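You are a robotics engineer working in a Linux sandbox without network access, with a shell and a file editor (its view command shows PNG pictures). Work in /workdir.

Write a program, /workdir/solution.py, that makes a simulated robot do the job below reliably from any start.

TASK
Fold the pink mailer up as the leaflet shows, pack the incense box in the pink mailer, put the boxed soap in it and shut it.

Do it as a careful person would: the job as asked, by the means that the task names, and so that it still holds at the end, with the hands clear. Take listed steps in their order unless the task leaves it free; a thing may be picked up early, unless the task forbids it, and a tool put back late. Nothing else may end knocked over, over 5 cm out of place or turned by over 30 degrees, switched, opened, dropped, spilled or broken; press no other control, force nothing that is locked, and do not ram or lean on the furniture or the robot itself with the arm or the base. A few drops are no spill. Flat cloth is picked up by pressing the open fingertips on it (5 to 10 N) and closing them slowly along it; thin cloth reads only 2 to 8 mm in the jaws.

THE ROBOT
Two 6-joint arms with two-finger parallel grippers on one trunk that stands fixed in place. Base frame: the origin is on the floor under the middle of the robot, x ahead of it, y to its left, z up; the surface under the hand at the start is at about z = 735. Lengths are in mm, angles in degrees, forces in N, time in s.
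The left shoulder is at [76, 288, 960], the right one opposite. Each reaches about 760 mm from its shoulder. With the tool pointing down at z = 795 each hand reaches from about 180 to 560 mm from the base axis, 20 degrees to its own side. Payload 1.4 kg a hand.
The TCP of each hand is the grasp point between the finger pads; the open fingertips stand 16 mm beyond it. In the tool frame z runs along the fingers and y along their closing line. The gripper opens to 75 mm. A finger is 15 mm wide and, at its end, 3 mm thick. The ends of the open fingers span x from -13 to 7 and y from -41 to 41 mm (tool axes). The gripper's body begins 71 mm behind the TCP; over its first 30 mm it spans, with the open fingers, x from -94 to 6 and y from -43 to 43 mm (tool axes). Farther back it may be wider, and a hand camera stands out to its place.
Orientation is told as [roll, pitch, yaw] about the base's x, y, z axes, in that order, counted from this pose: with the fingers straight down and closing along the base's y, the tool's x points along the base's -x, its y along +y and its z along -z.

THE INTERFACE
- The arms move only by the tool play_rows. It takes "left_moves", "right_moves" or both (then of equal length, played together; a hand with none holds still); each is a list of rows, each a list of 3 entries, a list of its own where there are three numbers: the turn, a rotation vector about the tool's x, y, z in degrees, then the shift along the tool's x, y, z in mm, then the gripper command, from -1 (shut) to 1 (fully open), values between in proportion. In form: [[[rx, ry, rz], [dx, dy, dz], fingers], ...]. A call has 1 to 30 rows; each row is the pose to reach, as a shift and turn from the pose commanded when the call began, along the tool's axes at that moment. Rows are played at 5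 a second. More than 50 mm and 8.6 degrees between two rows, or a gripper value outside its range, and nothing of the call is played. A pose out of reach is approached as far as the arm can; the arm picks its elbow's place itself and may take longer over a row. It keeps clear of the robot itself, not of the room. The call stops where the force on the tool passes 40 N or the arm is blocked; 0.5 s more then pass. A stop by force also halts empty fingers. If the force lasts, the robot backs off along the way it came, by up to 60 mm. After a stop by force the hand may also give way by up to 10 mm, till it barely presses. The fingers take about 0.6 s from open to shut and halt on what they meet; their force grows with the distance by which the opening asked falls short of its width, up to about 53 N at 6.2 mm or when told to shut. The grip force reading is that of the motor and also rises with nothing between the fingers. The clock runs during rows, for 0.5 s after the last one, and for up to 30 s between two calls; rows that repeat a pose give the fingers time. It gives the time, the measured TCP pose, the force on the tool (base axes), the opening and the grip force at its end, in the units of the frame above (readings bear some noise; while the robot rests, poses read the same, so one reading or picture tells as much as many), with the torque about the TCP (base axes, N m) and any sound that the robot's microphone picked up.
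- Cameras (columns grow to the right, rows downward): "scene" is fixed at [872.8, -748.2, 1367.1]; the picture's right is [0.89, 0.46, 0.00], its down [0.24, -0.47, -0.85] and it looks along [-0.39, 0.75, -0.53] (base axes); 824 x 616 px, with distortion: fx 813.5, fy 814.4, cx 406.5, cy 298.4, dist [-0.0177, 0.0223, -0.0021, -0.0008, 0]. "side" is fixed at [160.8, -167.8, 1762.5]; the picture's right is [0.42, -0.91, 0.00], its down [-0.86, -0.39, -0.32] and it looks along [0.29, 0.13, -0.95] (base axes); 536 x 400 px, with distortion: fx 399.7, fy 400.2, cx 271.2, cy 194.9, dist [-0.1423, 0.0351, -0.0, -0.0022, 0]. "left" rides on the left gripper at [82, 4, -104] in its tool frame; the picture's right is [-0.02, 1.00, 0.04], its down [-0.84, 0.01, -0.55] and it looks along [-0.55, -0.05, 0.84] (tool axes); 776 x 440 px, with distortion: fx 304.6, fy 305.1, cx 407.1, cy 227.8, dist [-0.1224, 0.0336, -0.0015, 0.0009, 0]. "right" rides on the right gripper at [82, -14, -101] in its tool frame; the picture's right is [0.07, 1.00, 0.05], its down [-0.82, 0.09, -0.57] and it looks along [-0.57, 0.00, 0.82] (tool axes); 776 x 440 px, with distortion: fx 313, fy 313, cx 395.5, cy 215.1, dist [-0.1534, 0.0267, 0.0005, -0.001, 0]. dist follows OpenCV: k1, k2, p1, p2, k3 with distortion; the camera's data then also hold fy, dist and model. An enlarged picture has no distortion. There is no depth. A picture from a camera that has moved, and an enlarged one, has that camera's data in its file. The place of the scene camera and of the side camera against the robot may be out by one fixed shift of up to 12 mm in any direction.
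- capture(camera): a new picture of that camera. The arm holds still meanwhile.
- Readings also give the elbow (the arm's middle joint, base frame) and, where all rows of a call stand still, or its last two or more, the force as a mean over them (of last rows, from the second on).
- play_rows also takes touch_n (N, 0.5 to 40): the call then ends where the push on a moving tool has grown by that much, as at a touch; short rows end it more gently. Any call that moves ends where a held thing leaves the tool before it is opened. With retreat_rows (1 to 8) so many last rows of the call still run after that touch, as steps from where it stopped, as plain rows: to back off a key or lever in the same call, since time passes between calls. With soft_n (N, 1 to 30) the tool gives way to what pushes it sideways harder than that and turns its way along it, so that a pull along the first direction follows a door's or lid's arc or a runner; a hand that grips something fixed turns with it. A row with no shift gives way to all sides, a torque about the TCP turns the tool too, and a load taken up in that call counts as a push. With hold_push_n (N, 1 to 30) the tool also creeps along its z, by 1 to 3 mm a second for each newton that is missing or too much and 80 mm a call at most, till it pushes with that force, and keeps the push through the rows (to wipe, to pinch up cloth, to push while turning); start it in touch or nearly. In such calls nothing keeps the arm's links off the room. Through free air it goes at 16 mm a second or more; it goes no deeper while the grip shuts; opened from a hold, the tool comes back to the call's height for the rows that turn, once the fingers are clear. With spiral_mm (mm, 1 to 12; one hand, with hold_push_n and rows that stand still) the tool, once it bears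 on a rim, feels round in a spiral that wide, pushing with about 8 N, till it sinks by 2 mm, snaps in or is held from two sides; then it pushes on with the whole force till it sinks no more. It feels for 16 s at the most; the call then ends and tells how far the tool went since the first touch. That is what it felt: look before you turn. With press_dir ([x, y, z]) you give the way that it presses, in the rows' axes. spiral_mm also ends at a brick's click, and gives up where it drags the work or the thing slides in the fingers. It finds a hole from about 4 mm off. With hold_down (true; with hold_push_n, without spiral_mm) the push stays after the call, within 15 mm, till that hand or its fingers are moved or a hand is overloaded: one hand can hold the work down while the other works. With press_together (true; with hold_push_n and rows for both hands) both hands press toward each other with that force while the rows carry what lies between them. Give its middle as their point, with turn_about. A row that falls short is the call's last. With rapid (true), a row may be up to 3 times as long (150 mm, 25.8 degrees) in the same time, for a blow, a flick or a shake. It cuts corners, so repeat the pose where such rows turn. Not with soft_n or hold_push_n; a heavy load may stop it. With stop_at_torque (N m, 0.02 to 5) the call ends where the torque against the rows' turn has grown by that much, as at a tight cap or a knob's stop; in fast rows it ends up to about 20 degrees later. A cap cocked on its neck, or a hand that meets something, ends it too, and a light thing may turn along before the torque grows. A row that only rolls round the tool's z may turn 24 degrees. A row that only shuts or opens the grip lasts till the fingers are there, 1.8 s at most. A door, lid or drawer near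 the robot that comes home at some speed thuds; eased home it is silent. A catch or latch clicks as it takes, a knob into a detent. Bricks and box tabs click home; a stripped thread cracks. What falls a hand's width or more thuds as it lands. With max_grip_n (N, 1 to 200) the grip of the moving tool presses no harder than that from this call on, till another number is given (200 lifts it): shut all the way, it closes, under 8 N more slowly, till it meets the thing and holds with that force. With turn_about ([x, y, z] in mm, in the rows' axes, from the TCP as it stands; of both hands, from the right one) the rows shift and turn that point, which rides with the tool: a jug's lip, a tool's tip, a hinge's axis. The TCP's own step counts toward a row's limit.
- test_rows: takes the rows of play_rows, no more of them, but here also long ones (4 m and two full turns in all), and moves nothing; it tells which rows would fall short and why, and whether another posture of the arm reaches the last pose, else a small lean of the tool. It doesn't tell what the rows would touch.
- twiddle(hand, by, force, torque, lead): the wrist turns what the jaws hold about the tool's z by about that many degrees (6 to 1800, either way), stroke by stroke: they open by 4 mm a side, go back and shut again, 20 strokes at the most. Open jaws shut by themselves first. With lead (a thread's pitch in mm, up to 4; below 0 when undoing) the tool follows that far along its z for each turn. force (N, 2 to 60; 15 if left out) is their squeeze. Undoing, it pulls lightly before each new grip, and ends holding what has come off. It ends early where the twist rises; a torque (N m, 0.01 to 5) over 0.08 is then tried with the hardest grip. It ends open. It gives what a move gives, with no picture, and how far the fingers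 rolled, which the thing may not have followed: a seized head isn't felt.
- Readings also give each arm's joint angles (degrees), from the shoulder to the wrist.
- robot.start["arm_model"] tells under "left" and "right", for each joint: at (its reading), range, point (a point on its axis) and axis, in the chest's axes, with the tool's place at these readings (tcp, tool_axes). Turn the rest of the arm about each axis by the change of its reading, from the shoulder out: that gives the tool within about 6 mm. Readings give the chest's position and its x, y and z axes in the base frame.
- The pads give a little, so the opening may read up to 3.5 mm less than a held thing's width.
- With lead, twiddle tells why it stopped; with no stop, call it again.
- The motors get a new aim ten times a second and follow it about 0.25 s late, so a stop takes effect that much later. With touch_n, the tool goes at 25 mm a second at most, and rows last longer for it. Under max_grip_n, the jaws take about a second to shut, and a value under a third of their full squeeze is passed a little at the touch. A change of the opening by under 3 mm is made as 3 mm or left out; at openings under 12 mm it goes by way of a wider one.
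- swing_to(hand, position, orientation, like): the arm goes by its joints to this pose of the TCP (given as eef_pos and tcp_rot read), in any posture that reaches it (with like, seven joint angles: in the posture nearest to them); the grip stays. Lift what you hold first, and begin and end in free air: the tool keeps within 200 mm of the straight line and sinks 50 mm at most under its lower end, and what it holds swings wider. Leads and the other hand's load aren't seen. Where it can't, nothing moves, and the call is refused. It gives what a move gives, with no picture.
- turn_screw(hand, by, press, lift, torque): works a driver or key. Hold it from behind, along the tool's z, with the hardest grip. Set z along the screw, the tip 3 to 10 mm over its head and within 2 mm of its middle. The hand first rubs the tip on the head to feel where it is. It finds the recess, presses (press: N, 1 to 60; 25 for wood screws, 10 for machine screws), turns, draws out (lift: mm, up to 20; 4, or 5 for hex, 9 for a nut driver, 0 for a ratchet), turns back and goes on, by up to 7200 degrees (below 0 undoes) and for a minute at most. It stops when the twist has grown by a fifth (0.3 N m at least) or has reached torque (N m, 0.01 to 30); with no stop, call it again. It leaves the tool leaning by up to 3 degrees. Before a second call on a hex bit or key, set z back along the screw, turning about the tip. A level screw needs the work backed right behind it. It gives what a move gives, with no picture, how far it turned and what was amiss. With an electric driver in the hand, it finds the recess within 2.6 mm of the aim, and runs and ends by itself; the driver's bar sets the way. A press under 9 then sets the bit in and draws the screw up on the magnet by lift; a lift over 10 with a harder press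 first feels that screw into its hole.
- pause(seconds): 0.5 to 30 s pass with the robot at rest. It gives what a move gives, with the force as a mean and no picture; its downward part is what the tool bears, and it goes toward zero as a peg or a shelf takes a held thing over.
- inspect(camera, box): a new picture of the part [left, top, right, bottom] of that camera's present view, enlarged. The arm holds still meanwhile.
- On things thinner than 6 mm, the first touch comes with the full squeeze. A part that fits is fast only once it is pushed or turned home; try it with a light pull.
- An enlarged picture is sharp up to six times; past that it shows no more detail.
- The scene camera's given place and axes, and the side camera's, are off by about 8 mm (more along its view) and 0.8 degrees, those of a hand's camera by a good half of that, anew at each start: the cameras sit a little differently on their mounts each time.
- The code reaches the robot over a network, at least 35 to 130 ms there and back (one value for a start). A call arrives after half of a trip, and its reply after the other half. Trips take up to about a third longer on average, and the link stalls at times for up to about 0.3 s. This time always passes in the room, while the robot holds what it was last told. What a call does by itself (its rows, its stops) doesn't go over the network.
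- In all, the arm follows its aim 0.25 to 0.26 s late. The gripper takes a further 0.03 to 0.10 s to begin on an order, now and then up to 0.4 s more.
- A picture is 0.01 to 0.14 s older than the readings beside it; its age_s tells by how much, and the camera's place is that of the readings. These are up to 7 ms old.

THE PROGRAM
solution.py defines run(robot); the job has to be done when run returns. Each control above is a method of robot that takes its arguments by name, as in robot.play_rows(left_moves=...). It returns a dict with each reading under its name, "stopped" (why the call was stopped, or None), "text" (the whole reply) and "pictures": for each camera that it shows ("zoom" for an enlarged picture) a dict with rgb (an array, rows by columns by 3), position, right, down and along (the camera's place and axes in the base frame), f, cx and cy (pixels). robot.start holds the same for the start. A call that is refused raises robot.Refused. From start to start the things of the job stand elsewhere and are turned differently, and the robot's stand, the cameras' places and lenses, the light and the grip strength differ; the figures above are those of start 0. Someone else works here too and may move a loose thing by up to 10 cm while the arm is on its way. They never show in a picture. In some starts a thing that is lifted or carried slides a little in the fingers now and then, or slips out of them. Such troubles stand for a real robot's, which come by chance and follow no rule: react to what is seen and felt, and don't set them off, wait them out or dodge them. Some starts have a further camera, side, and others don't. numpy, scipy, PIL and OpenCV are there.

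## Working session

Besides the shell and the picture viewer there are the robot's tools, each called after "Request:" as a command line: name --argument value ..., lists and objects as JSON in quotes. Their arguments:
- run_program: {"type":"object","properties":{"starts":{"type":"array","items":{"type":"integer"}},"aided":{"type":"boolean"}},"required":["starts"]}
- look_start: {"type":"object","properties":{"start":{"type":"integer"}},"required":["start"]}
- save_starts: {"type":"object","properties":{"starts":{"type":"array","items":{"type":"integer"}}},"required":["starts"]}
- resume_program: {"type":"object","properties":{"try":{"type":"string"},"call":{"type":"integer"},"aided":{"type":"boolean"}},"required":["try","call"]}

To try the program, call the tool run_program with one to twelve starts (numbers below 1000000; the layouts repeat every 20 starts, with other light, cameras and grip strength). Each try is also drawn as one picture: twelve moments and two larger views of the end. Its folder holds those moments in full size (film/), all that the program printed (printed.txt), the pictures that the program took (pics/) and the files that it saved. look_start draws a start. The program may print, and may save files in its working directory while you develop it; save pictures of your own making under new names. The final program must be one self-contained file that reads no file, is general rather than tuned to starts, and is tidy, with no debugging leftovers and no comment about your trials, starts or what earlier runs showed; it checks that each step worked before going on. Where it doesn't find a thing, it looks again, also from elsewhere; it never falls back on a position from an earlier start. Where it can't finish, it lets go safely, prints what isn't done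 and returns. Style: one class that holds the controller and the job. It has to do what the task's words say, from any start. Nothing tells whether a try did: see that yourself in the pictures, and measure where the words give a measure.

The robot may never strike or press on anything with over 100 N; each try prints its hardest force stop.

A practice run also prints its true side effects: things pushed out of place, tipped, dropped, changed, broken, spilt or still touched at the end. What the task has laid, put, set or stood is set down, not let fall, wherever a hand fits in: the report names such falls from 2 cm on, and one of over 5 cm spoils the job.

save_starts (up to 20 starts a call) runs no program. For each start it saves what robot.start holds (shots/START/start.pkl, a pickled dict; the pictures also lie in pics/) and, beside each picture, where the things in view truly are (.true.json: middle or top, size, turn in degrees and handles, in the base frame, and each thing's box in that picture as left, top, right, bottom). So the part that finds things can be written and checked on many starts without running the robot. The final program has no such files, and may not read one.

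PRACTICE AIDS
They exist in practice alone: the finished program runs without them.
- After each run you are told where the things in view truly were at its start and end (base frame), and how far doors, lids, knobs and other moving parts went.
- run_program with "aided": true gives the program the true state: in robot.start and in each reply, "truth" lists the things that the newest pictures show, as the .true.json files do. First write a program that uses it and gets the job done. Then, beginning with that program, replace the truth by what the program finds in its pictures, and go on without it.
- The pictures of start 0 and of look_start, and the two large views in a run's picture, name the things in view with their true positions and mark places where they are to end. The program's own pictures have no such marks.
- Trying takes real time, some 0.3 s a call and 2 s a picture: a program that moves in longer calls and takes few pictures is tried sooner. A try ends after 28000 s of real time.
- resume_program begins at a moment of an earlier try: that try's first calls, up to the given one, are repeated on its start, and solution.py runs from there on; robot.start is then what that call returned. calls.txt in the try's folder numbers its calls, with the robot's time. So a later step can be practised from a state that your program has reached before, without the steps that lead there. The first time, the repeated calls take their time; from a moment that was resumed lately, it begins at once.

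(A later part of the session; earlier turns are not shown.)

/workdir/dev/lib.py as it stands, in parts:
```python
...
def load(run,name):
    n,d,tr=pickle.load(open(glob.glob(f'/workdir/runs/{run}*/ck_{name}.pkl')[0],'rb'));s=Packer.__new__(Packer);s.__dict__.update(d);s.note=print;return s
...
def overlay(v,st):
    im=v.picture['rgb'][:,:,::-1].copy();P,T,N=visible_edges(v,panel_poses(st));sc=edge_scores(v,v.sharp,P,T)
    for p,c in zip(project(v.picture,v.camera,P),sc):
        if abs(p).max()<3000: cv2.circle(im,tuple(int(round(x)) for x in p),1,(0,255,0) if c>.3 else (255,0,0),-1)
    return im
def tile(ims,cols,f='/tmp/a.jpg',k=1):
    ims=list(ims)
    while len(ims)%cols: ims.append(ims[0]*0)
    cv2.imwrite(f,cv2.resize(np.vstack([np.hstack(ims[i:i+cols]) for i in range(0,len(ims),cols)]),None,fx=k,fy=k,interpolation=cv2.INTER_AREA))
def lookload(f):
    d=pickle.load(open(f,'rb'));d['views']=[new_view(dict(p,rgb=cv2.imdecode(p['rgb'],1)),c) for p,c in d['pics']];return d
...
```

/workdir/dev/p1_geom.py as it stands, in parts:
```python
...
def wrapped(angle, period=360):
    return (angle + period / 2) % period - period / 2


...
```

Request:
run_program --starts '[20,23,24,26,30,32,35,39]' --aided true

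```text
start 20: the program ran to its end; ended at 1378 s after 927 calls; force stops 0; side effects: none; picture: runs/066_start20/film.png
truly, at the start (base frame, mm): pink mailer middle [446.0, -60.0, 728.0], turned -57.0 degrees; incense box middle [442.0, 280.0, 736.0], turned -87.0 degrees; pink mailer inside top [449.0, -58.0, 730.0], turned -57.0 degrees; boxed soap middle [454.0, -330.0, 737.0], turned -90.0 degrees; pink mailer left inner wall middle [339.0, 102.0, 728.0], turned to 0.0 degrees (shut 90.0, open 0.0); pink mailer left wall top middle [358.0, 73.0, 728.0], turned to 0.0 degrees (shut 90.0, open 0.0); pink mailer left outer wall middle [377.0, 44.0, 728.0], turned to -0.0 degrees (shut 90.0, open 0.0); pink mailer left front ear middle [307.0, -12.0, 728.0], turned to -0.0 degrees (shut 90.0, open 0.0); pink mailer left back ear middle [456.0, 86.0, 728.0], turned to 0.0 degrees (shut 90.0, open 0.0); pink mailer left lid wing middle [538.0, 127.0, 728.0], turned to 0.0 degrees (shut 90.0, open 0.0); pink mailer front wall middle [370.0, -110.0, 728.0], turned to 0.0 degrees (shut 90.0, open 0.0); pink mailer back wall middle [521.0, -10.0, 728.0], turned to -0.0 degrees (shut 90.0, open 0.0); pink mailer lid middle [596.0, 38.0, 728.0], turned to -0.0 degrees (shut 90.0, open 0.0); pressing board middle [494.0, 53.0, 621.0], turned -87.0 degrees; pink mailer right outer wall middle [514.0, -165.0, 728.0], turned to -0.0 degrees (shut 90.0, open 0.0); pink mailer right front ear middle [435.0, -206.0, 728.0], turned to -0.0 degrees (shut 90.0, open 0.0)
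truly, at the end (base frame, mm): pink mailer middle [420.0, 5.0, 728.0], turned -69.0 degrees; incense box middle [447.0, 18.0, 739.0], turned -71.0 degrees; pink mailer inside top [424.0, 6.0, 730.0], turned -69.0 degrees; boxed soap middle [408.0, -13.0, 740.0], turned -69.0 degrees; pink mailer left wall top middle [388.0, 89.0, 791.0], turned to 89.9 degrees (shut 90.0, open 0.0); pink mailer left outer wall middle [386.0, 92.0, 760.0], turned to 89.6 degrees (shut 90.0, open 0.0); pink mailer left back ear middle [417.0, 100.0, 758.0], turned to 89.5 degrees (shut 90.0, open 0.0); pink mailer left inner wall middle [389.0, 85.0, 760.0], turned to 89.5 degrees (shut 90.0, open 0.0); pink mailer left front ear middle [357.0, 77.0, 759.0], turned to 89.5 degrees (shut 90.0, open 0.0); pink mailer right front ear middle [422.0, -92.0, 759.0], turned to 89.5 degrees (shut 90.0, open 0.0); pink mailer left lid wing middle [392.0, 79.0, 766.0], turned to 95.4 degrees (shut 90.0, open 0.0); pink mailer right wall top middle [453.0, -80.0, 791.0], turned to 88.4 degrees (shut 90.0, open 0.0); pink mailer right outer wall middle [454.0, -83.0, 760.0], turned to 89.6 degrees (shut 90.0, open 0.0); pink mailer right inner wall middle [451.0, -76.0, 760.0], turned to 91.0 degrees (shut 90.0, open 0.0); pink mailer right lid wing middle [448.0, -67.0, 766.0], turned to 103.1 degrees (shut 90.0, open 0.0); pink mailer right back ear middle [483.0, -68.0, 758.0], turned to 89.5 degrees (shut 90.0, open 0.0)
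truly, parts that move: pink mailer left inner wall turns from 90 (shut) to 0 (open) degrees: 0 at the start, 0 to 110.2 on the way, 89.5 at the end; pink mailer left wall top turns from 90 (shut) to 0 (open) degrees: 0 at the start, 0 to 98.1 on the way, 89.9 at the end; pink mailer left outer wall turns from 90 (shut) to 0 (open) degrees: -0 at the start, -0.1 to 90.4 on the way, 89.6 at the end; pink mailer left front ear turns from 90 (shut) to 0 (open) degrees: -0 at the start, -6.3 to 163.2 on the way, 89.5 at the end; pink mailer left back ear turns from 90 (shut) to 0 (open) degrees: 0 at the start, -3.1 to 147.4 on the way, 89.5 at the end; pink mailer left lid wing turns from 90 (shut) to 0 (open) degrees: 0 at the start, 0 to 164 on the way, 95.4 at the end; pink mailer front wall turns from 90 (shut) to 0 (open) degrees: 0 at the start, 0 to 139 on the way, 89.2 at the end; pink mailer back wall turns from 90 (shut) to 0 (open) degrees: -0 at the start, -0.2 to 136.7 on the way, 91.2 at the end

start 23: the program ran to its end; ended at 1225 s after 905 calls; force stops 2, the hardest at 52 N; side effects: none; picture: runs/066_start23/film.png
truly, at the start (base frame, mm): pink mailer middle [442.0, -45.0, 732.0], turned -100.0 degrees; incense box middle [416.0, 264.0, 740.0], turned -84.0 degrees; pink mailer inside top [446.0, -46.0, 734.0], turned -100.0 degrees; boxed soap middle [486.0, -333.0, 741.0], turned -78.0 degrees; pink mailer left front ear middle [375.0, 85.0, 732.0], turned to -0.0 degrees (shut 90.0, open 0.0); pink mailer front wall middle [354.0, -29.0, 732.0], turned to 0.0 degrees (shut 90.0, open 0.0); pink mailer left outer wall middle [465.0, 78.0, 732.0], turned to -0.0 degrees (shut 90.0, open 0.0); pink mailer left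 wall top middle [471.0, 112.0, 732.0], turned to 0.0 degrees (shut 90.0, open 0.0); pink mailer right front ear middle [334.0, -144.0, 732.0], turned to -0.0 degrees (shut 90.0, open 0.0); pink mailer left inner wall middle [477.0, 146.0, 732.0], turned to 0.0 degrees (shut 90.0, open 0.0); pink mailer right inner wall middle [408.0, -236.0, 732.0], turned to 0.0 degrees (shut 90.0, open 0.0); pink mailer right outer wall middle [420.0, -168.0, 732.0], turned to -0.0 degrees (shut 90.0, open 0.0); pink mailer left back ear middle [551.0, 53.0, 732.0], turned to 0.0 degrees (shut 90.0, open 0.0); pink mailer back wall middle [532.0, -62.0, 732.0], turned to -0.0 degrees (shut 90.0, open 0.0); pink mailer right wall top middle [414.0, -203.0, 732.0], turned to 0.0 degrees (shut 90.0, open 0.0); pressing board middle [480.0, 24.0, 625.0], turned -84.0 degrees
truly, at the end (base frame, mm): pink mailer middle [421.0, -4.0, 732.0], turned -69.0 degrees; incense box middle [447.0, 14.0, 743.0], turned -73.0 degrees; pink mailer inside top [425.0, -2.0, 734.0], turned -69.0 degrees; boxed soap middle [409.0, -13.0, 744.0], turned 110.0 degrees; pink mailer left wall top middle [389.0, 81.0, 796.0], turned to 83.5 degrees (shut 90.0, open 0.0); pink mailer left outer wall middle [388.0, 84.0, 764.0], turned to 89.6 degrees (shut 90.0, open 0.0); pink mailer right front ear middle [422.0, -100.0, 763.0], turned to 89.5 degrees (shut 90.0, open 0.0); pink mailer left back ear middle [419.0, 92.0, 762.0], turned to 89.5 degrees (shut 90.0, open 0.0); pink mailer right wall top middle [453.0, -88.0, 796.0], turned to 85.0 degrees (shut 90.0, open 0.0); pink mailer left inner wall middle [391.0, 77.0, 765.0], turned to 95.8 degrees (shut 90.0, open 0.0); pink mailer left front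 ear middle [358.0, 69.0, 763.0], turned to 89.5 degrees (shut 90.0, open 0.0); pink mailer left lid wing middle [393.0, 72.0, 770.0], turned to 94.2 degrees (shut 90.0, open 0.0); pink mailer right outer wall middle [454.0, -91.0, 764.0], turned to 89.6 degrees (shut 90.0, open 0.0); pink mailer right inner wall middle [452.0, -84.0, 765.0], turned to 94.3 degrees (shut 90.0, open 0.0); pink mailer right lid wing middle [451.0, -79.0, 770.0], turned to 92.1 degrees (shut 90.0, open 0.0); pink mailer right back ear middle [483.0, -77.0, 762.0], turned to 89.5 degrees (shut 90.0, open 0.0)
truly, parts that move: pink mailer left front ear turns from 90 (shut) to 0 (open) degrees: -0 at the start, -3.3 to 153.5 on the way, 89.5 at the end; pink mailer front wall turns from 90 (shut) to 0 (open) degrees: 0 at the start, 0 to 137.1 on the way, 89.2 at the end; pink mailer left outer wall turns from 90 (shut) to 0 (open) degrees: -0 at the start, -0 to 90.4 on the way, 89.6 at the end; pink mailer left wall top turns from 90 (shut) to 0 (open) degrees: 0 at the start, 0 to 99.3 on the way, 83.5 at the end; pink mailer right front ear turns from 90 (shut) to 0 (open) degrees: -0 at the start, -3.3 to 154.8 on the way, 89.5 at the end; pink mailer left inner wall turns from 90 (shut) to 0 (open) degrees: 0 at the start, 0 to 106.3 on the way, 95.8 at the end; pink mailer right inner wall turns from 90 (shut) to 0 (open) degrees: 0 at the start, 0 to 104.9 on the way, 94.3 at the end; pink mailer right outer wall turns from 90 (shut) to 0 (open) degrees: -0 at the start, -0.1 to 90.4 on the way, 89.6 at the end
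moving the incense box aside: stopped in row 1 (left hand): the force on the tool passed its limit at 52 N (the readings are from after the stop); the commanded pose is now the measured one

start 24: the program ran to its end; ended at 1240 s after 856 calls; force stops 0; side effects: none; picture: runs/066_start24/film.png
truly, at the start (base frame, mm): pink mailer middle [447.0, 0.0, 727.0], turned -72.0 degrees; incense box middle [484.0, 341.0, 734.0], turned -95.0 degrees; pink mailer inside top [451.0, 1.0, 728.0], turned -72.0 degrees; boxed soap middle [431.0, -298.0, 735.0], turned -89.0 degrees; pink mailer front wall middle [362.0, -28.0, 727.0], turned to 0.0 degrees (shut 90.0, open 0.0); pink mailer right front ear middle [399.0, -139.0, 727.0], turned to -0.0 degrees (shut 90.0, open 0.0); pink mailer left front ear middle [326.0, 82.0, 727.0], turned to -0.0 degrees (shut 90.0, open 0.0); pink mailer right outer wall middle [486.0, -119.0, 727.0], turned to -0.0 degrees (shut 90.0, open 0.0); pink mailer right wall top middle [497.0, -152.0, 727.0], turned to 0.0 degrees (shut 90.0, open 0.0); pink mailer left outer wall middle [408.0, 118.0, 727.0], turned to -0.0 degrees (shut 90.0, open 0.0); pink mailer right inner wall middle [508.0, -185.0, 727.0], turned to 0.0 degrees (shut 90.0, open 0.0); pink mailer left wall top middle [398.0, 152.0, 727.0], turned to 0.0 degrees (shut 90.0, open 0.0); pink mailer back wall middle [534.0, 28.0, 727.0], turned to -0.0 degrees (shut 90.0, open 0.0); pink mailer left inner wall middle [387.0, 184.0, 727.0], turned to 0.0 degrees (shut 90.0, open 0.0); pink mailer right back ear middle [568.0, -83.0, 727.0], turned to 0.0 degrees (shut 90.0, open 0.0); pink mailer left back ear middle [496.0, 138.0, 727.0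], turned to 0.0 degrees (shut 90.0, open 0.0)
truly, at the end (base frame, mm): pink mailer middle [419.0, -6.0, 727.0], turned -70.0 degrees; pink mailer inside top [422.0, -4.0, 728.0], turned -70.0 degrees; pink mailer left wall top middle [387.0, 79.0, 790.0], turned to 83.9 degrees (shut 90.0, open 0.0); pink mailer left outer wall middle [386.0, 82.0, 759.0], turned to 89.6 degrees (shut 90.0, open 0.0); pink mailer left back ear middle [417.0, 90.0, 757.0], turned to 89.5 degrees (shut 90.0, open 0.0); pink mailer right front ear middle [419.0, -102.0, 757.0], turned to 89.5 degrees (shut 90.0, open 0.0); pink mailer left inner wall middle [389.0, 75.0, 760.0], turned to 95.4 degrees (shut 90.0, open 0.0); pink mailer left front ear middle [356.0, 67.0, 757.0], turned to 89.5 degrees (shut 90.0, open 0.0); pink mailer left lid wing middle [391.0, 69.0, 764.0], turned to 95.3 degrees (shut 90.0, open 0.0); pink mailer right wall top middle [450.0, -90.0, 790.0], turned to 84.2 degrees (shut 90.0, open 0.0); pink mailer right outer wall middle [451.0, -93.0, 759.0], turned to 89.6 degrees (shut 90.0, open 0.0); pink mailer right inner wall middle [449.0, -87.0, 760.0], turned to 95.2 degrees (shut 90.0, open 0.0); pink mailer right lid wing middle [447.0, -81.0, 764.0], turned to 94.2 degrees (shut 90.0, open 0.0); pink mailer right back ear middle [480.0, -79.0, 757.0], turned to 89.5 degrees (shut 90.0, open 0.0); pink mailer front wall middle [363.0, -26.0, 758.0], turned to 89.2 degrees (shut 90.0, open 0.0); pink mailer tuck flap middle [366.0, -25.0, 757.0], turned to 88.5 degrees (shut 90.0, open 0.0)
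truly, parts that move: pink mailer front wall turns from 90 (shut) to 0 (open) degrees: 0 at the start, 0 to 138.7 on the way, 89.2 at the end; pink mailer right front ear turns from 90 (shut) to 0 (open) degrees: -0 at the start, -5.8 to 159.1 on the way, 89.5 at the end; pink mailer left front ear turns from 90 (shut) to 0 (open) degrees: -0 at the start, -5.8 to 159.8 on the way, 89.5 at the end; pink mailer right outer wall turns from 90 (shut) to 0 (open) degrees: -0 at the start, -0 to 90.4 on the way, 89.6 at the end; pink mailer right wall top turns from 90 (shut) to 0 (open) degrees: 0 at the start, 0 to 98.6 on the way, 84.2 at the end; pink mailer left outer wall turns from 90 (shut) to 0 (open) degrees: -0 at the start, -0.1 to 90.4 on the way, 89.6 at the end; pink mailer right inner wall turns from 90 (shut) to 0 (open) degrees: 0 at the start, 0 to 102.6 on the way, 95.2 at the end; pink mailer left wall top turns from 90 (shut) to 0 (open) degrees: 0 at the start, 0 to 98.5 on the way, 83.9 at the end

start 26: the program ran to its end; ended at 748 s after 531 calls; force stops 0; side effects: none; picture: runs/066_start26/film.png
truly, at the start (base frame, mm): pink mailer middle [389.0, 15.0, 727.0], turned -160.0 degrees; incense box middle [369.0, 328.0, 734.0], turned -90.0 degrees; pink mailer inside top [390.0, 11.0, 728.0], turned -160.0 degrees; boxed soap middle [381.0, -328.0, 735.0], turned -95.0 degrees; pink mailer right lid wing middle [350.0, -190.0, 727.0], turned to 0.0 degrees (shut 90.0, open 0.0); pink mailer front wall middle [359.0, 100.0, 727.0], turned to 0.0 degrees (shut 90.0, open 0.0); pink mailer right back ear middle [309.0, -108.0, 727.0], turned to 0.0 degrees (shut 90.0, open 0.0); pink mailer lid middle [449.0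, -154.0, 727.0], turned to -0.0 degrees (shut 90.0, open 0.0); pink mailer left front ear middle [469.0, 138.0, 727.0], turned to -0.0 degrees (shut 90.0, open 0.0); pink mailer back wall middle [419.0, -70.0, 727.0], turned to -0.0 degrees (shut 90.0, open 0.0); pink mailer tuck flap middle [477.0, -234.0, 727.0], turned to -0.0 degrees (shut 90.0, open 0.0); pink mailer right front ear middle [250.0, 60.0, 727.0], turned to -0.0 degrees (shut 90.0, open 0.0); pink mailer right outer wall middle [271.0, -27.0, 727.0], turned to -0.0 degrees (shut 90.0, open 0.0); pink mailer right wall top middle [238.0, -38.0, 727.0], turned to 0.0 degrees (shut 90.0, open 0.0); pink mailer left outer wall middle [507.0, 57.0, 727.0], turned to -0.0 degrees (shut 90.0, open 0.0); pink mailer right inner wall middle [206.0, -50.0, 727.0], turned to 0.0 degrees (shut 90.0, open 0.0)
truly, at the end (base frame, mm): pink mailer middle [428.0, 17.0, 727.0], turned -93.0 degrees; incense box middle [392.0, 426.0, 734.0], turned -59.0 degrees; pink mailer inside top [432.0, 17.0, 728.0], turned -93.0 degrees; boxed soap middle [390.0, -430.0, 735.0], turned -121.0 degrees; pink mailer left inner wall middle [437.0, 211.0, 727.0], turned to -0.0 degrees (shut 90.0, open 0.0); pink mailer right inner wall middle [419.0, -177.0, 727.0], turned to 0.0 degrees (shut 90.0, open 0.0); pink mailer left wall top middle [436.0, 177.0, 727.0], turned to 0.9 degrees (shut 90.0, open 0.0); pink mailer left front ear middle [394.0, 108.0, 761.0], turned to 90.3 degrees (shut 90.0, open 0.0); pink mailer right front ear middle [358.0, -96.0, 756.0], turned to -1.0 degrees (shut 90.0, open 0.0); pink mailer right wall top middle [420.0, -143.0, 727.0], turned to 0.0 degrees (shut 90.0, open 0.0); pink mailer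 left outer wall middle [434.0, 142.0, 727.0], turned to -0.0 degrees (shut 90.0, open 0.0); pink mailer left lid wing middle [521.0, 118.0, 844.0], turned to 0.8 degrees (shut 90.0, open 0.0); pink mailer right lid wing middle [510.0, -93.0, 844.0], turned to 1.4 degrees (shut 90.0, open 0.0); pink mailer right outer wall middle [422.0, -108.0, 727.0], turned to 0.0 degrees (shut 90.0, open 0.0); pink mailer left back ear middle [474.0, 108.0, 762.0], turned to 82.7 degrees (shut 90.0, open 0.0); pink mailer right back ear middle [489.0, -102.0, 756.0], turned to -1.1 degrees (shut 90.0, open 0.0)
truly, parts that move: pink mailer right lid wing turns from 90 (shut) to 0 (open) degrees: 0 at the start, 0 to 1.8 on the way, 1.4 at the end; pink mailer front wall turns from 90 (shut) to 0 (open) degrees: 0 at the start, 0 to 138.6 on the way, 79.9 at the end; pink mailer right back ear turns from 90 (shut) to 0 (open) degrees: 0 at the start, -1.3 to 0.1 on the way, -1.1 at the end; pink mailer lid turns from 90 (shut) to 0 (open) degrees: -0 at the start, -0 to 12.3 on the way, 0.3 at the end; pink mailer left front ear turns from 90 (shut) to 0 (open) degrees: -0 at the start, -5.6 to 158.2 on the way, 90.3 at the end; pink mailer back wall turns from 90 (shut) to 0 (open) degrees: -0 at the start, -0 to 136.4 on the way, 76 at the end; pink mailer tuck flap turns from 90 (shut) to 0 (open) degrees: -0 at the start, -0 to 1.1 on the way, 1.1 at the end; pink mailer right front ear turns from 90 (shut) to 0 (open) degrees: -0 at the start, -5.6 to -0 on the way, -1 at the end
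folding the right side: the front and back walls do not stand upright
folding the right side: the front and back walls do not stand upright
folding the right side: the front and back walls do not stand upright
folding the right side: the front and back walls do not stand upright
Not done: folding the right side, folding the left side, packing the incense box, packing the boxed soap, folding the left wing, folding the right wing, shutting the lid

start 30: the program ran to its end; ended at 949 s after 618 calls; force stops 0; side effects: none; picture: runs/066_start30/film.png
truly, at the start (base frame, mm): pink mailer middle [425.0, -64.0, 743.0], turned -93.0 degrees; incense box middle [471.0, 269.0, 751.0], turned -86.0 degrees; pink mailer inside top [429.0, -64.0, 745.0], turned -93.0 degrees; boxed soap middle [488.0, -352.0, 752.0], turned -84.0 degrees; pink mailer right front ear middle [329.0, -175.0, 743.0], turned to -0.0 degrees (shut 90.0, open 0.0); pink mailer front wall middle [335.0, -59.0, 743.0], turned to 0.0 degrees (shut 90.0, open 0.0); pink mailer right outer wall middle [418.0, -188.0, 743.0], turned to -0.0 degrees (shut 90.0, open 0.0); pink mailer right wall top middle [416.0, -223.0, 743.0], turned to 0.0 degrees (shut 90.0, open 0.0); pink mailer right inner wall middle [414.0, -257.0, 743.0], turned to 0.0 degrees (shut 90.0, open 0.0); pink mailer right back ear middle [508.0, -184.0, 743.0], turned to 0.0 degrees (shut 90.0, open 0.0); pink mailer left front ear middle [342.0, 57.0, 743.0], turned to -0.0 degrees (shut 90.0, open 0.0); pink mailer back wall middle [515.0, -69.0, 743.0], turned to -0.0 degrees (shut 90.0, open 0.0); pink mailer left outer wall middle [432.0, 61.0, 743.0], turned to -0.0 degrees (shut 90.0,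 open 0.0); pink mailer left wall top middle [434.0, 96.0, 743.0], turned to 0.0 degrees (shut 90.0, open 0.0); pink mailer left back ear middle [520.0, 48.0, 743.0], turned to 0.0 degrees (shut 90.0, open 0.0); pink mailer right lid wing middle [599.0, -179.0, 743.0], turned to 0.0 degrees (shut 90.0, open 0.0)
truly, at the end (base frame, mm): pink mailer middle [429.0, 5.0, 743.0], turned -90.0 degrees; incense box middle [395.0, 429.0, 751.0], turned -59.0 degrees; pink mailer inside top [433.0, 5.0, 745.0], turned -90.0 degrees; boxed soap middle [395.0, -425.0, 752.0], turned 0.0 degrees; pink mailer left inner wall middle [427.0, 200.0, 744.0], turned to -0.0 degrees (shut 90.0, open 0.0); pink mailer right inner wall middle [430.0, -189.0, 743.0], turned to -0.0 degrees (shut 90.0, open 0.0); pink mailer right front ear middle [365.0, -111.0, 773.0], turned to -1.0 degrees (shut 90.0, open 0.0); pink mailer left wall top middle [427.0, 165.0, 743.0], turned to 0.8 degrees (shut 90.0, open 0.0); pink mailer right wall top middle [430.0, -154.0, 743.0], turned to -0.0 degrees (shut 90.0, open 0.0); pink mailer left front ear middle [389.0, 89.0, 777.0], turned to 103.4 degrees (shut 90.0, open 0.0); pink mailer left outer wall middle [428.0, 130.0, 743.0], turned to 0.0 degrees (shut 90.0, open 0.0); pink mailer right outer wall middle [430.0, -120.0, 743.0], turned to 0.1 degrees (shut 90.0, open 0.0); pink mailer left lid wing middle [539.0, 112.0, 852.0], turned to 0.8 degrees (shut 90.0, open 0.0); pink mailer left back ear middle [477.0, 98.0, 782.0], turned to 84.5 degrees (shut 90.0, open 0.0); pink mailer right lid wing middle [541.0, -99.0, 852.0], turned to 0.0 degrees (shut 90.0, open 0.0); pink mailer right back ear middle [502.0, -110.0, 770.0], turned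 to -1.2 degrees (shut 90.0, open 0.0)
truly, parts that move: pink mailer right front ear turns from 90 (shut) to 0 (open) degrees: -0 at the start, -7 to -0 on the way, -1 at the end; pink mailer front wall turns from 90 (shut) to 0 (open) degrees: 0 at the start, 0 to 139.7 on the way, 80.5 at the end; pink mailer right outer wall turns from 90 (shut) to 0 (open) degrees: -0 at the start, -0 to 0.3 on the way, 0.1 at the end; pink mailer right wall top turns from 90 (shut) to 0 (open) degrees: 0 at the start, 0 to 0 on the way, -0 at the end; pink mailer right inner wall turns from 90 (shut) to 0 (open) degrees: 0 at the start, 0 to 0 on the way, -0 at the end; pink mailer right back ear turns from 90 (shut) to 0 (open) degrees: 0 at the start, -1.3 to 0 on the way, -1.2 at the end; pink mailer left front ear turns from 90 (shut) to 0 (open) degrees: -0 at the start, -7 to 172 on the way, 103.4 at the end; pink mailer back wall turns from 90 (shut) to 0 (open) degrees: -0 at the start, -0 to 136.2 on the way, 64.1 at the end
folding the left ears: the left front ear does not stay folded
folding the left ears: the left front ear does not stay folded
folding the left ears: the left front ear does not stay folded
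folding the left ears: the left front ear does not stay folded
Not done: folding the left ears, folding the right side, folding the left side, packing the incense box, packing the boxed soap, folding the left wing, folding the right wing, shutting the lid

start 32: the program ran to its end; ended at 1012 s after 690 calls; force stops 0; side effects: mailer front is still touched; picture: runs/066_start32/film.png
truly, at the start (base frame, mm): pink mailer middle [365.0, 64.0, 735.0], turned -103.0 degrees; incense box middle [367.0, 382.0, 743.0], turned -84.0 degrees; pink mailer inside top [369.0, 63.0, 737.0], turned -103.0 degrees; boxed soap middle [402.0, -235.0, 744.0], turned -83.0 degrees; pink mailer right front ear middle [252.0, -29.0, 735.0], turned to -0.0 degrees (shut 90.0, open 0.0); pink mailer left front ear middle [304.0, 197.0, 735.0], turned to -0.0 degrees (shut 90.0, open 0.0); pink mailer right outer wall middle [337.0, -58.0, 735.0], turned to -0.0 degrees (shut 90.0, open 0.0); pink mailer right wall top middle [329.0, -92.0, 735.0], turned to 0.0 degrees (shut 90.0, open 0.0); pink mailer left wall top middle [401.0, 220.0, 735.0], turned to 0.0 degrees (shut 90.0, open 0.0); pink mailer left outer wall middle [393.0, 186.0, 735.0], turned to -0.0 degrees (shut 90.0, open 0.0); pink mailer right inner wall middle [322.0, -125.0, 735.0], turned to 0.0 degrees (shut 90.0, open 0.0); pink mailer left inner wall middle [408.0, 253.0, 735.0], turned to 0.0 degrees (shut 90.0, open 0.0); pink mailer front wall middle [277.0, 84.0, 735.0], turned to 0.0 degrees (shut 90.0, open 0.0); pink mailer right back ear middle [426.0, -69.0, 735.0], turned to 0.0 degrees (shut 90.0, open 0.0); pink mailer left back ear middle [478.0, 157.0, 735.0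], turned to 0.0 degrees (shut 90.0, open 0.0); pink mailer back wall middle [453.0, 44.0, 735.0], turned to -0.0 degrees (shut 90.0, open 0.0)
truly, at the end (base frame, mm): pink mailer middle [421.0, 4.0, 736.0], turned -89.0 degrees; incense box middle [390.0, 430.0, 743.0], turned -60.0 degrees; pink mailer inside top [425.0, 4.0, 737.0], turned -89.0 degrees; boxed soap middle [394.0, -425.0, 744.0], turned -120.0 degrees; pink mailer front wall middle [362.0, 4.0, 767.0], turned to 90.0 degrees (shut 90.0, open 0.0); pink mailer right front ear middle [363.0, -112.0, 766.0], turned to -1.0 degrees (shut 90.0, open 0.0); pink mailer right outer wall middle [422.0, -121.0, 736.0], turned to 0.4 degrees (shut 90.0, open 0.0); pink mailer left front ear middle [387.0, 88.0, 765.0], turned to 103.5 degrees (shut 90.0, open 0.0); pink mailer right wall top middle [423.0, -155.0, 737.0], turned to 0.0 degrees (shut 90.0, open 0.0); pink mailer back wall middle [494.0, 5.0, 764.0], turned to 64.5 degrees (shut 90.0, open 0.0); pink mailer right back ear middle [495.0, -111.0, 763.0], turned to -1.2 degrees (shut 90.0, open 0.0); pink mailer right inner wall middle [423.0, -190.0, 737.0], turned to -0.0 degrees (shut 90.0, open 0.0); pink mailer left back ear middle [469.0, 98.0, 774.0], turned to 83.4 degrees (shut 90.0, open 0.0); pink mailer left outer wall middle [420.0, 129.0, 735.0], turned to 0.3 degrees (shut 90.0, open 0.0); pink mailer left wall top middle [420.0, 164.0, 735.0], turned to 0.8 degrees (shut 90.0, open 0.0); pink mailer left inner wall middle [419.0, 199.0, 737.0], turned to 0.9 degrees (shut 90.0, open 0.0)
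truly, parts that move: pink mailer right front ear turns from 90 (shut) to 0 (open) degrees: -0 at the start, -6.7 to -0 on the way, -1 at the end; pink mailer left front ear turns from 90 (shut) to 0 (open) degrees: -0 at the start, -6.7 to 172 on the way, 103.5 at the end; pink mailer right outer wall turns from 90 (shut) to 0 (open) degrees: -0 at the start, -0 to 0.4 on the way, 0.4 at the end; pink mailer right wall top turns from 90 (shut) to 0 (open) degrees: 0 at the start, 0 to 0 on the way, 0 at the end; pink mailer left wall top turns from 90 (shut) to 0 (open) degrees: 0 at the start, -0.1 to 2 on the way, 0.8 at the end; pink mailer left outer wall turns from 90 (shut) to 0 (open) degrees: -0 at the start, -0.1 to 2.2 on the way, 0.3 at the end; pink mailer right inner wall turns from 90 (shut) to 0 (open) degrees: 0 at the start, 0 to 0 on the way, -0 at the end; pink mailer left inner wall turns from 90 (shut) to 0 (open) degrees: 0 at the start, 0 to 1.6 on the way, 0.9 at the end
folding the back wall: stopped in row 6 (right hand): the arm was blocked (hand on something outside); the commanded pose is now the measured one
folding the back wall: the front wall could not be pinched
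folding the left ears: the left front ear does not stay folded
folding the left ears: the left front ear does not stay folded
folding the left ears: the left front ear does not stay folded
folding the left ears: the left front ear does not stay folded

start 35: the program ran to its end; ended at 1243 s after 858 calls; force stops 1, the hardest at 40 N; side effects: none; picture: runs/066_start35/film.png
truly, at the start (base frame, mm): pink mailer middle [411.0, 16.0, 745.0], turned -57.0 degrees; incense box middle [421.0, 304.0, 752.0], turned -88.0 degrees; pink mailer inside top [414.0, 18.0, 746.0], turned -57.0 degrees; boxed soap middle [421.0, -314.0, 753.0], turned -93.0 degrees; pink mailer left wall top middle [323.0, 150.0, 745.0], turned to 0.0 degrees (shut 90.0, open 0.0); pink mailer left outer wall middle [342.0, 121.0, 745.0], turned to -0.0 degrees (shut 90.0, open 0.0); pink mailer left inner wall middle [305.0, 179.0, 745.0], turned to 0.0 degrees (shut 90.0, open 0.0); pink mailer front wall middle [335.0, -33.0, 745.0], turned to 0.0 degrees (shut 90.0, open 0.0); pink mailer left front ear middle [272.0, 65.0, 745.0], turned to -0.0 degrees (shut 90.0, open 0.0); pink mailer right front ear middle [399.0, -130.0, 745.0], turned to -0.0 degrees (shut 90.0, open 0.0); pink mailer left back ear middle [422.0, 162.0, 745.0], turned to 0.0 degrees (shut 90.0, open 0.0); pink mailer right outer wall middle [479.0, -88.0, 745.0], turned to -0.0 degrees (shut 90.0, open 0.0); pink mailer right wall top middle [498.0, -118.0, 745.0], turned to 0.0 degrees (shut 90.0, open 0.0); pink mailer back wall middle [487.0, 66.0, 745.0], turned to -0.0 degrees (shut 90.0, open 0.0); pink mailer right inner wall middle [517.0, -146.0, 745.0], turned to 0.0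 degrees (shut 90.0, open 0.0); pink mailer left lid wing middle [504.0, 203.0, 745.0], turned to 0.0 degrees (shut 90.0, open 0.0)
truly, at the end (base frame, mm): pink mailer middle [419.0, 1.0, 745.0], turned -70.0 degrees; pink mailer inside top [423.0, 2.0, 746.0], turned -70.0 degrees; pink mailer left wall top middle [388.0, 86.0, 808.0], turned to 83.8 degrees (shut 90.0, open 0.0); pink mailer left outer wall middle [387.0, 89.0, 777.0], turned to 89.6 degrees (shut 90.0, open 0.0); pink mailer left back ear middle [418.0, 96.0, 775.0], turned to 89.5 degrees (shut 90.0, open 0.0); pink mailer left inner wall middle [390.0, 82.0, 778.0], turned to 95.5 degrees (shut 90.0, open 0.0); pink mailer right front ear middle [418.0, -95.0, 775.0], turned to 89.5 degrees (shut 90.0, open 0.0); pink mailer left front ear middle [357.0, 74.0, 775.0], turned to 89.5 degrees (shut 90.0, open 0.0); pink mailer left lid wing middle [392.0, 76.0, 782.0], turned to 95.0 degrees (shut 90.0, open 0.0); pink mailer right wall top middle [449.0, -84.0, 808.0], turned to 84.5 degrees (shut 90.0, open 0.0); pink mailer right outer wall middle [450.0, -87.0, 777.0], turned to 89.6 degrees (shut 90.0, open 0.0); pink mailer right inner wall middle [448.0, -81.0, 778.0], turned to 94.9 degrees (shut 90.0, open 0.0); pink mailer right lid wing middle [447.0, -75.0, 782.0], turned to 93.2 degrees (shut 90.0, open 0.0); pink mailer right back ear middle [479.0, -73.0, 775.0], turned to 89.5 degrees (shut 90.0, open 0.0); pink mailer front wall middle [363.0, -19.0, 776.0], turned to 89.2 degrees (shut 90.0, open 0.0); pink mailer tuck flap middle [366.0, -18.0, 775.0], turned to 88.5 degrees (shut 90.0, open 0.0)
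truly, parts that move: pink mailer left wall top turns from 90 (shut) to 0 (open) degrees: 0 at the start, 0 to 98.9 on the way, 83.8 at the end; pink mailer left outer wall turns from 90 (shut) to 0 (open) degrees: -0 at the start, -0 to 90.4 on the way, 89.6 at the end; pink mailer left inner wall turns from 90 (shut) to 0 (open) degrees: 0 at the start, 0 to 107 on the way, 95.5 at the end; pink mailer front wall turns from 90 (shut) to 0 (open) degrees: 0 at the start, 0 to 139.5 on the way, 89.2 at the end; pink mailer left front ear turns from 90 (shut) to 0 (open) degrees: -0 at the start, -6.7 to 164.4 on the way, 89.5 at the end; pink mailer right front ear turns from 90 (shut) to 0 (open) degrees: -0 at the start, -6.7 to 154.9 on the way, 89.5 at the end; pink mailer left back ear turns from 90 (shut) to 0 (open) degrees: 0 at the start, -2.4 to 145.2 on the way, 89.5 at the end; pink mailer right outer wall turns from 90 (shut) to 0 (open) degrees: -0 at the start, -0 to 90.4 on the way, 89.6 at the end

start 39: the program ran to its end; ended at 875 s after 574 calls; force stops 0; side effects: none; picture: runs/066_start39/film.png
truly, at the start (base frame, mm): pink mailer middle [342.0, -27.0, 744.0], turned -64.0 degrees; incense box middle [345.0, 297.0, 752.0], turned -84.0 degrees; pink mailer inside top [346.0, -25.0, 746.0], turned -64.0 degrees; boxed soap middle [402.0, -364.0, 753.0], turned -55.0 degrees; pink mailer left wall top middle [271.0, 116.0, 744.0], turned to 0.0 degrees (shut 90.0, open 0.0); pink mailer left outer wall middle [286.0, 85.0, 744.0], turned to -0.0 degrees (shut 90.0, open 0.0); pink mailer left inner wall middle [256.0, 147.0, 744.0], turned to 0.0 degrees (shut 90.0, open 0.0); pink mailer left back ear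 middle [370.0, 117.0, 744.0], turned to 0.0 degrees (shut 90.0, open 0.0); pink mailer left front ear middle [210.0, 37.0, 744.0], turned to -0.0 degrees (shut 90.0, open 0.0); pink mailer left lid wing middle [457.0, 147.0, 744.0], turned to 0.0 degrees (shut 90.0, open 0.0); pink mailer back wall middle [423.0, 13.0, 744.0], turned to -0.0 degrees (shut 90.0, open 0.0); pink mailer front wall middle [261.0, -67.0, 744.0], turned to 0.0 degrees (shut 90.0, open 0.0); pink mailer right front ear middle [314.0, -171.0, 744.0], turned to -0.0 degrees (shut 90.0, open 0.0); pink mailer lid middle [503.0, 53.0, 744.0], turned to -0.0 degrees (shut 90.0, open 0.0); pink mailer right outer wall middle [398.0, -139.0, 744.0], turned to -0.0 degrees (shut 90.0, open 0.0); pink mailer right wall top middle [413.0, -170.0, 744.0], turned to 0.0 degrees (shut 90.0, open 0.0)
truly, at the end (base frame, mm): pink mailer middle [422.0, 7.0, 744.0], turned -89.0 degrees; incense box middle [387.0, 430.0, 752.0], turned -59.0 degrees; pink mailer inside top [426.0, 7.0, 746.0], turned -89.0 degrees; boxed soap middle [396.0, -421.0, 753.0], turned 0.0 degrees; pink mailer left inner wall middle [420.0, 202.0, 745.0], turned to -0.0 degrees (shut 90.0, open 0.0); pink mailer right inner wall middle [424.0, -187.0, 745.0], turned to -0.0 degrees (shut 90.0, open 0.0); pink mailer right front ear middle [358.0, -109.0, 774.0], turned to -1.0 degrees (shut 90.0, open 0.0); pink mailer left wall top middle [421.0, 167.0, 745.0], turned to 0.7 degrees (shut 90.0, open 0.0); pink mailer right wall top middle [424.0, -152.0, 745.0], turned to -0.0 degrees (shut 90.0, open 0.0); pink mailer left front ear middle [382.0, 92.0, 779.0], turned to 101.9 degrees (shut 90.0, open 0.0); pink mailer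 left outer wall middle [421.0, 132.0, 745.0], turned to 0.0 degrees (shut 90.0, open 0.0); pink mailer right outer wall middle [423.0, -118.0, 745.0], turned to 0.5 degrees (shut 90.0, open 0.0); pink mailer left lid wing middle [531.0, 114.0, 854.0], turned to 0.8 degrees (shut 90.0, open 0.0); pink mailer left back ear middle [469.0, 100.0, 783.0], turned to 84.2 degrees (shut 90.0, open 0.0); pink mailer right lid wing middle [534.0, -97.0, 854.0], turned to 0.0 degrees (shut 90.0, open 0.0); pink mailer right back ear middle [496.0, -108.0, 772.0], turned to -1.2 degrees (shut 90.0, open 0.0)
truly, parts that move: pink mailer left wall top turns from 90 (shut) to 0 (open) degrees: 0 at the start, 0 to 0.8 on the way, 0.7 at the end; pink mailer left outer wall turns from 90 (shut) to 0 (open) degrees: -0 at the start, -0.1 to 2.2 on the way, 0 at the end; pink mailer left inner wall turns from 90 (shut) to 0 (open) degrees: 0 at the start, 0 to 0 on the way, -0 at the end; pink mailer left back ear turns from 90 (shut) to 0 (open) degrees: 0 at the start, -2.2 to 146.1 on the way, 84.2 at the end; pink mailer left front ear turns from 90 (shut) to 0 (open) degrees: -0 at the start, -5 to 169.8 on the way, 101.9 at the end; pink mailer left lid wing turns from 90 (shut) to 0 (open) degrees: 0 at the start, 0 to 0.9 on the way, 0.8 at the end; pink mailer back wall turns from 90 (shut) to 0 (open) degrees: -0 at the start, -0.3 to 136 on the way, 64.8 at the end; pink mailer front wall turns from 90 (shut) to 0 (open) degrees: 0 at the start, 0 to 138.2 on the way, 79.8 at the end
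folding the left ears: the left front ear does not stay folded
folding the left ears: the left front ear does not stay folded
folding the left ears: the left front ear does not stay folded
folding the left ears: the left front ear does not stay folded
Not done: folding the left ears, folding the right side, folding the left side, packing the incense box, packing the boxed soap, folding the left wing, folding the right wing, shutting the lid
```

```bash
cd /workdir; tail -qn1 runs/066*/log.txt; for s in 30 32 39 20; do echo "## $s"; sed -n '/== mark back/,/FAILED\|== mark ears/p' runs/066_start$s/log.txt | grep "^look" | cut -c1-120; done; echo "## 26"; sed -n '/== mark ears/,/== mark fail2/p' runs/066_start26/log.txt | cut -c1-200
```

```text
real time 3553 calls 927
real time 3206 calls 905
real time 3197 calls 856
real time 2118 calls 531
real time 2529 calls 618
real time 2686 calls 690
real time 3213 calls 858
real time 2425 calls 574
## 30
look30 x 423(+4) y 1(-0) yaw -90(+0) back 73(+1)
look32 x 419(+0) y 2(+1) yaw -90(-0) back 62(-0) left back ear 85(+1)
look34 x 420(+0) y 1(+0) yaw -91(-1) front 68(-21) left front ear -0(-90)
look36 x 419(-1) y 2(+1) yaw -91(-1) front 65(-24) left front ear -2(-98)
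look38 x 419(-0) y 2(+1) yaw -91(-1) front 69(-20) left front ear -1(-103)
## 32
look32 x 419(-0) y 5(+1) yaw -90(+0) back 68(-1)
look34 x 420(+0) y 4(+0) yaw -90(-1) back 63(-1) left back ear 89(+6)
look36 x 427(+0) y 2(+1) yaw -91(-1) front 74(-15) left front ear -1(-95)
look38 x 426(-1) y 1(+0) yaw -91(-1) front 74(-15) left front ear -1(-99)
look40 x 426(-1) y 2(+1) yaw -91(-1) front 74(-15) left front ear -2(-104)
## 39
look23 x 420(+2) y -0(+0) yaw -89(-0) back 73(+0)
look25 x 418(-0) y 1(+2) yaw -90(-1) back 63(-0) left back ear 86(+1)
look27 x 420(+0) y -2(+1) yaw -90(+0) front 67(-22) left front ear -1(-92)
look29 x 421(+1) y -2(+1) yaw -90(-1) front 68(-21) left front ear 0(-99)
look31 x 420(+0) y -2(+1) yaw -90(+0) front 68(-21) left front ear -0(-102)
## 20
look23 x 417(+2) y 3(+1) yaw -90(+0) back 70(-2)
look25 x 417(+2) y 3(+2) yaw -90(-1) back 63(-2) left back ear 87(+2)
look27 x 423(+1) y 1(+1) yaw -91(-1) front 88(-0) left front ear 1(-93)
look29 x 423(+1) y 1(+2) yaw -91(-1) front 88(-1) left front ear 100(+3)
look30 x 424(+2) y 2(+2) yaw -91(-1) front 82(+2) back 63(-2)
## 26
== mark ears call 348 t 477.5
pushed B:88 Rw:2 | L -94.7,3.9,5.4 e -3.2,-5.1,-0.6 F -1,-2,8 w21.4 g0 | R 115.4,72.5,122.0 e -0.6,0.5,-0.2 F 0,-0,0 w0.0 g46
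clamped [422, 0, 727] y-93 t0 B:92 Lbe:92 | L -88.6,7.3,4.2 e 1.4,-1.7,-1.8 F -1,-2,13 w2.9 g7
pinched [425, 0, 727] y-91 t0 F:87 | R 32.3,-58.0,9.4 e 2.3,0.8,0.5 F 0,0,-0 w2.3 g31
look31 x 422(-0) y 0(-1) yaw -91(-0) front 71(-16) back 90(-2) lid 3(+3)
FAILED folding the right side :: the front and back walls do not stand upright [('fold_right_side', 1282), ('square_walls', 1207), ('require', 483)]
fail! F:87 B:92 tuck:1? Lfe:92 Lbe:92 Lt:1 Rfe:-1 Rbe:-1? Rw:1 | R 158.8,-58.8,169.2 e -1.6,0.1,-0.8 F 1,-1,-1 w0.0 g46
== mark fail1 call 385 t 528.1
look34 x 422(-1) y 6(-0) yaw -92(+0) front 74(-6) back 74(-2) lid 4(+3) right outer 0(+0) right top -0(-0) right inner 0(+0) right back ear -1(-0) right front ear -0(+1)
pushed [426, 5, 727] y-92 t0 F:80 B:89 Lbe:83 | L -94.5,2.8,5.4 e -3.0,-6.2,-0.6 F -1,-2,7 w22.2 g1 | R 116.1,69.2,122.7 e 0.1,-0.1,0.1 F 0,-1,0 w0.0 g46
clamped [425, 6, 727] y-93 t0 B:91 Lfe:91 Lbe:90 | L -89.4,7.0,4.5 e 0.6,-2.0,-1.5 F 1,-2,10 w2.9 g9
pinched [426, 6, 727] y-92 t0 F:87 | R 29.7,-59.4,9.0 e -0.3,-0.5,0.2 F 1,-0,-0 w2.3 g30
look36 x 423(-0) y 6(-1) yaw -92(-0) front 70(-17) back 90(-1) lid 3(+3)
FAILED folding the right side :: the front and back walls do not stand upright [('fold_right_side', 1282), ('square_walls', 1207), ('require', 483)]
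fail! F:87 B:91 tuck:1? Lfe:91 Lbe:90 Lt:1 Rfe:-1 Rbe:-1? Rw:1 | R 161.5,-56.3,169.5 e -0.4,2.9,-0.5 F 0,1,-1 w0.0 g46
== mark fail2 call 427 t 593.1
```

```bash
cd /workdir; cat > /tmp/l1.py <<'EOF'
exec(open('/workdir/dev/lib.py').read())
n=0
for f in sorted(glob.glob('/workdir/runs/06[56]*/look*.pkl')):
    d=pickle.load(open(f,'rb'));n+=1
    e={k:wrapped(d['fit'][k]-d['true'].get(k,np.nan)) for k in ('x','y','yaw',*d['spans'])}
    b={k:int(v) for k,v in e.items() if abs(v)>(4 if k in 'x y yaw' else 6)}
    if b: print(f[14:],b)
print(n)
ims=[]
for f in ('066_start30/look034','066_start26/look031'):
    d=lookload('/workdir/runs/'+f+'.pkl')
    ims+=[cv2.resize(overlay(v,d['true']),(640,440)) for v in d['views']]
    while len(ims)%3: ims.append(ims[0]*0)
tile(ims,3)
EOF
python3 /tmp/l1.py
```

```text
065_start22/look070.pkl {'x': -24, 'y': 55, 'yaw': 25, 'lid': 67, 'tuck': 69}
065_start22/look071.pkl {'lid': 84, 'tuck': 32}
065_start22/look072.pkl {'x': -28, 'y': 79, 'lid': 84}
065_start22/look073.pkl {'lid': 83}
066_start20/look027.pkl {'left front ear': -93}
066_start20/look059.pkl {'lid': -6, 'left wing': 9}
066_start20/look061.pkl {'left wing': -99}
066_start20/look069.pkl {'right wing': -9}
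066_start20/look071.pkl {'right wing': -18}
066_start20/look073.pkl {'right wing': -14}
066_start23/look025.pkl {'front': -7}
066_start23/look035.pkl {'left front ear': -7}
066_start24/look065.pkl {'right wing': -92}
066_start26/look025.pkl {'left back ear': 8}
066_start26/look031.pkl {'front': -15}
066_start26/look034.pkl {'front': -6}
066_start26/look036.pkl {'front': -17}
066_start26/look041.pkl {'front': -15}
066_start26/look046.pkl {'front': -14}
066_start30/look030.pkl {'x': 4}
066_start30/look034.pkl {'front': -20, 'left front ear': -89}
066_start30/look036.pkl {'front': -23, 'left front ear': -97}
066_start30/look038.pkl {'front': -20, 'left front ear': -102}
066_start30/look041.pkl {'front': -10, 'left front ear': -102}
066_start30/look044.pkl {'front': -24, 'left front ear': -104}
066_start30/look046.pkl {'front': -24, 'left front ear': -104}
066_start30/look048.pkl {'front': -24, 'left front ear': -105}
066_start30/look051.pkl {'front': -9, 'left front ear': -103}
066_start30/look054.pkl {'front': -24, 'left front ear': -105}
066_start30/look056.pkl {'front': -20, 'left front ear': -103}
066_start30/look058.pkl {'front': -19, 'left front ear': -103}
066_start30/look061.pkl {'front': -10, 'left front ear': -104}
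066_start30/look064.pkl {'front': -24, 'left front ear': -106}
066_start30/look066.pkl {'front': -19, 'left front ear': -104}
066_start30/look068.pkl {'front': -20, 'left front ear': -103}
066_start32/look023.pkl {'back': -21, 'front': 14}
066_start32/look036.pkl {'front': -14, 'left front ear': -95}
066_start32/look038.pkl {'front': -14, 'left front ear': -99}
066_start32/look040.pkl {'front': -14, 'left front ear': -104}
066_start32/look043.pkl {'front': -9, 'left front ear': -103}
066_start32/look046.pkl {'front': -19, 'left front ear': -104}
066_start32/look048.pkl {'front': -19, 'left front ear': -103}
066_start32/look050.pkl {'front': -20, 'left front ear': -103}
066_start32/look053.pkl {'front': -8, 'left front ear': -104}
066_start32/look056.pkl {'front': -15, 'left front ear': -103}
066_start32/look058.pkl {'front': -21, 'left front ear': -104}
066_start32/look060.pkl {'front': -15, 'left front ear': -103}
066_start32/look063.pkl {'front': -8, 'left front ear': -103}
066_start32/look066.pkl {'front': -15, 'left front ear': -105}
066_start32/look068.pkl {'front': -15, 'left front ear': -104}
066_start32/look070.pkl {'front': -15, 'left front ear': -104}
066_start35/look027.pkl {'front': -24, 'left front ear': -93}
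066_start39/look027.pkl {'front': -21, 'left front ear': -92}
066_start39/look029.pkl {'front': -21, 'left front ear': -98}
066_start39/look031.pkl {'front': -21, 'left front ear': -101}
066_start39/look034.pkl {'left front ear': -101}
066_start39/look037.pkl {'front': -21, 'left front ear': -101}
066_start39/look039.pkl {'front': -21, 'left front ear': -101}
066_start39/look041.pkl {'front': -21, 'left front ear': -102}
066_start39/look044.pkl {'left front ear': -102}
066_start39/look047.pkl {'front': -21, 'left front ear': -102}
066_start39/look049.pkl {'front': -21, 'left front ear': -102}
066_start39/look051.pkl {'front': -21, 'left front ear': -102}
066_start39/look054.pkl {'left front ear': -102}
066_start39/look057.pkl {'front': -22, 'left front ear': -101}
066_start39/look059.pkl {'front': -21, 'left front ear': -102}
066_start39/look061.pkl {'front': -21, 'left front ear': -103}
346
```

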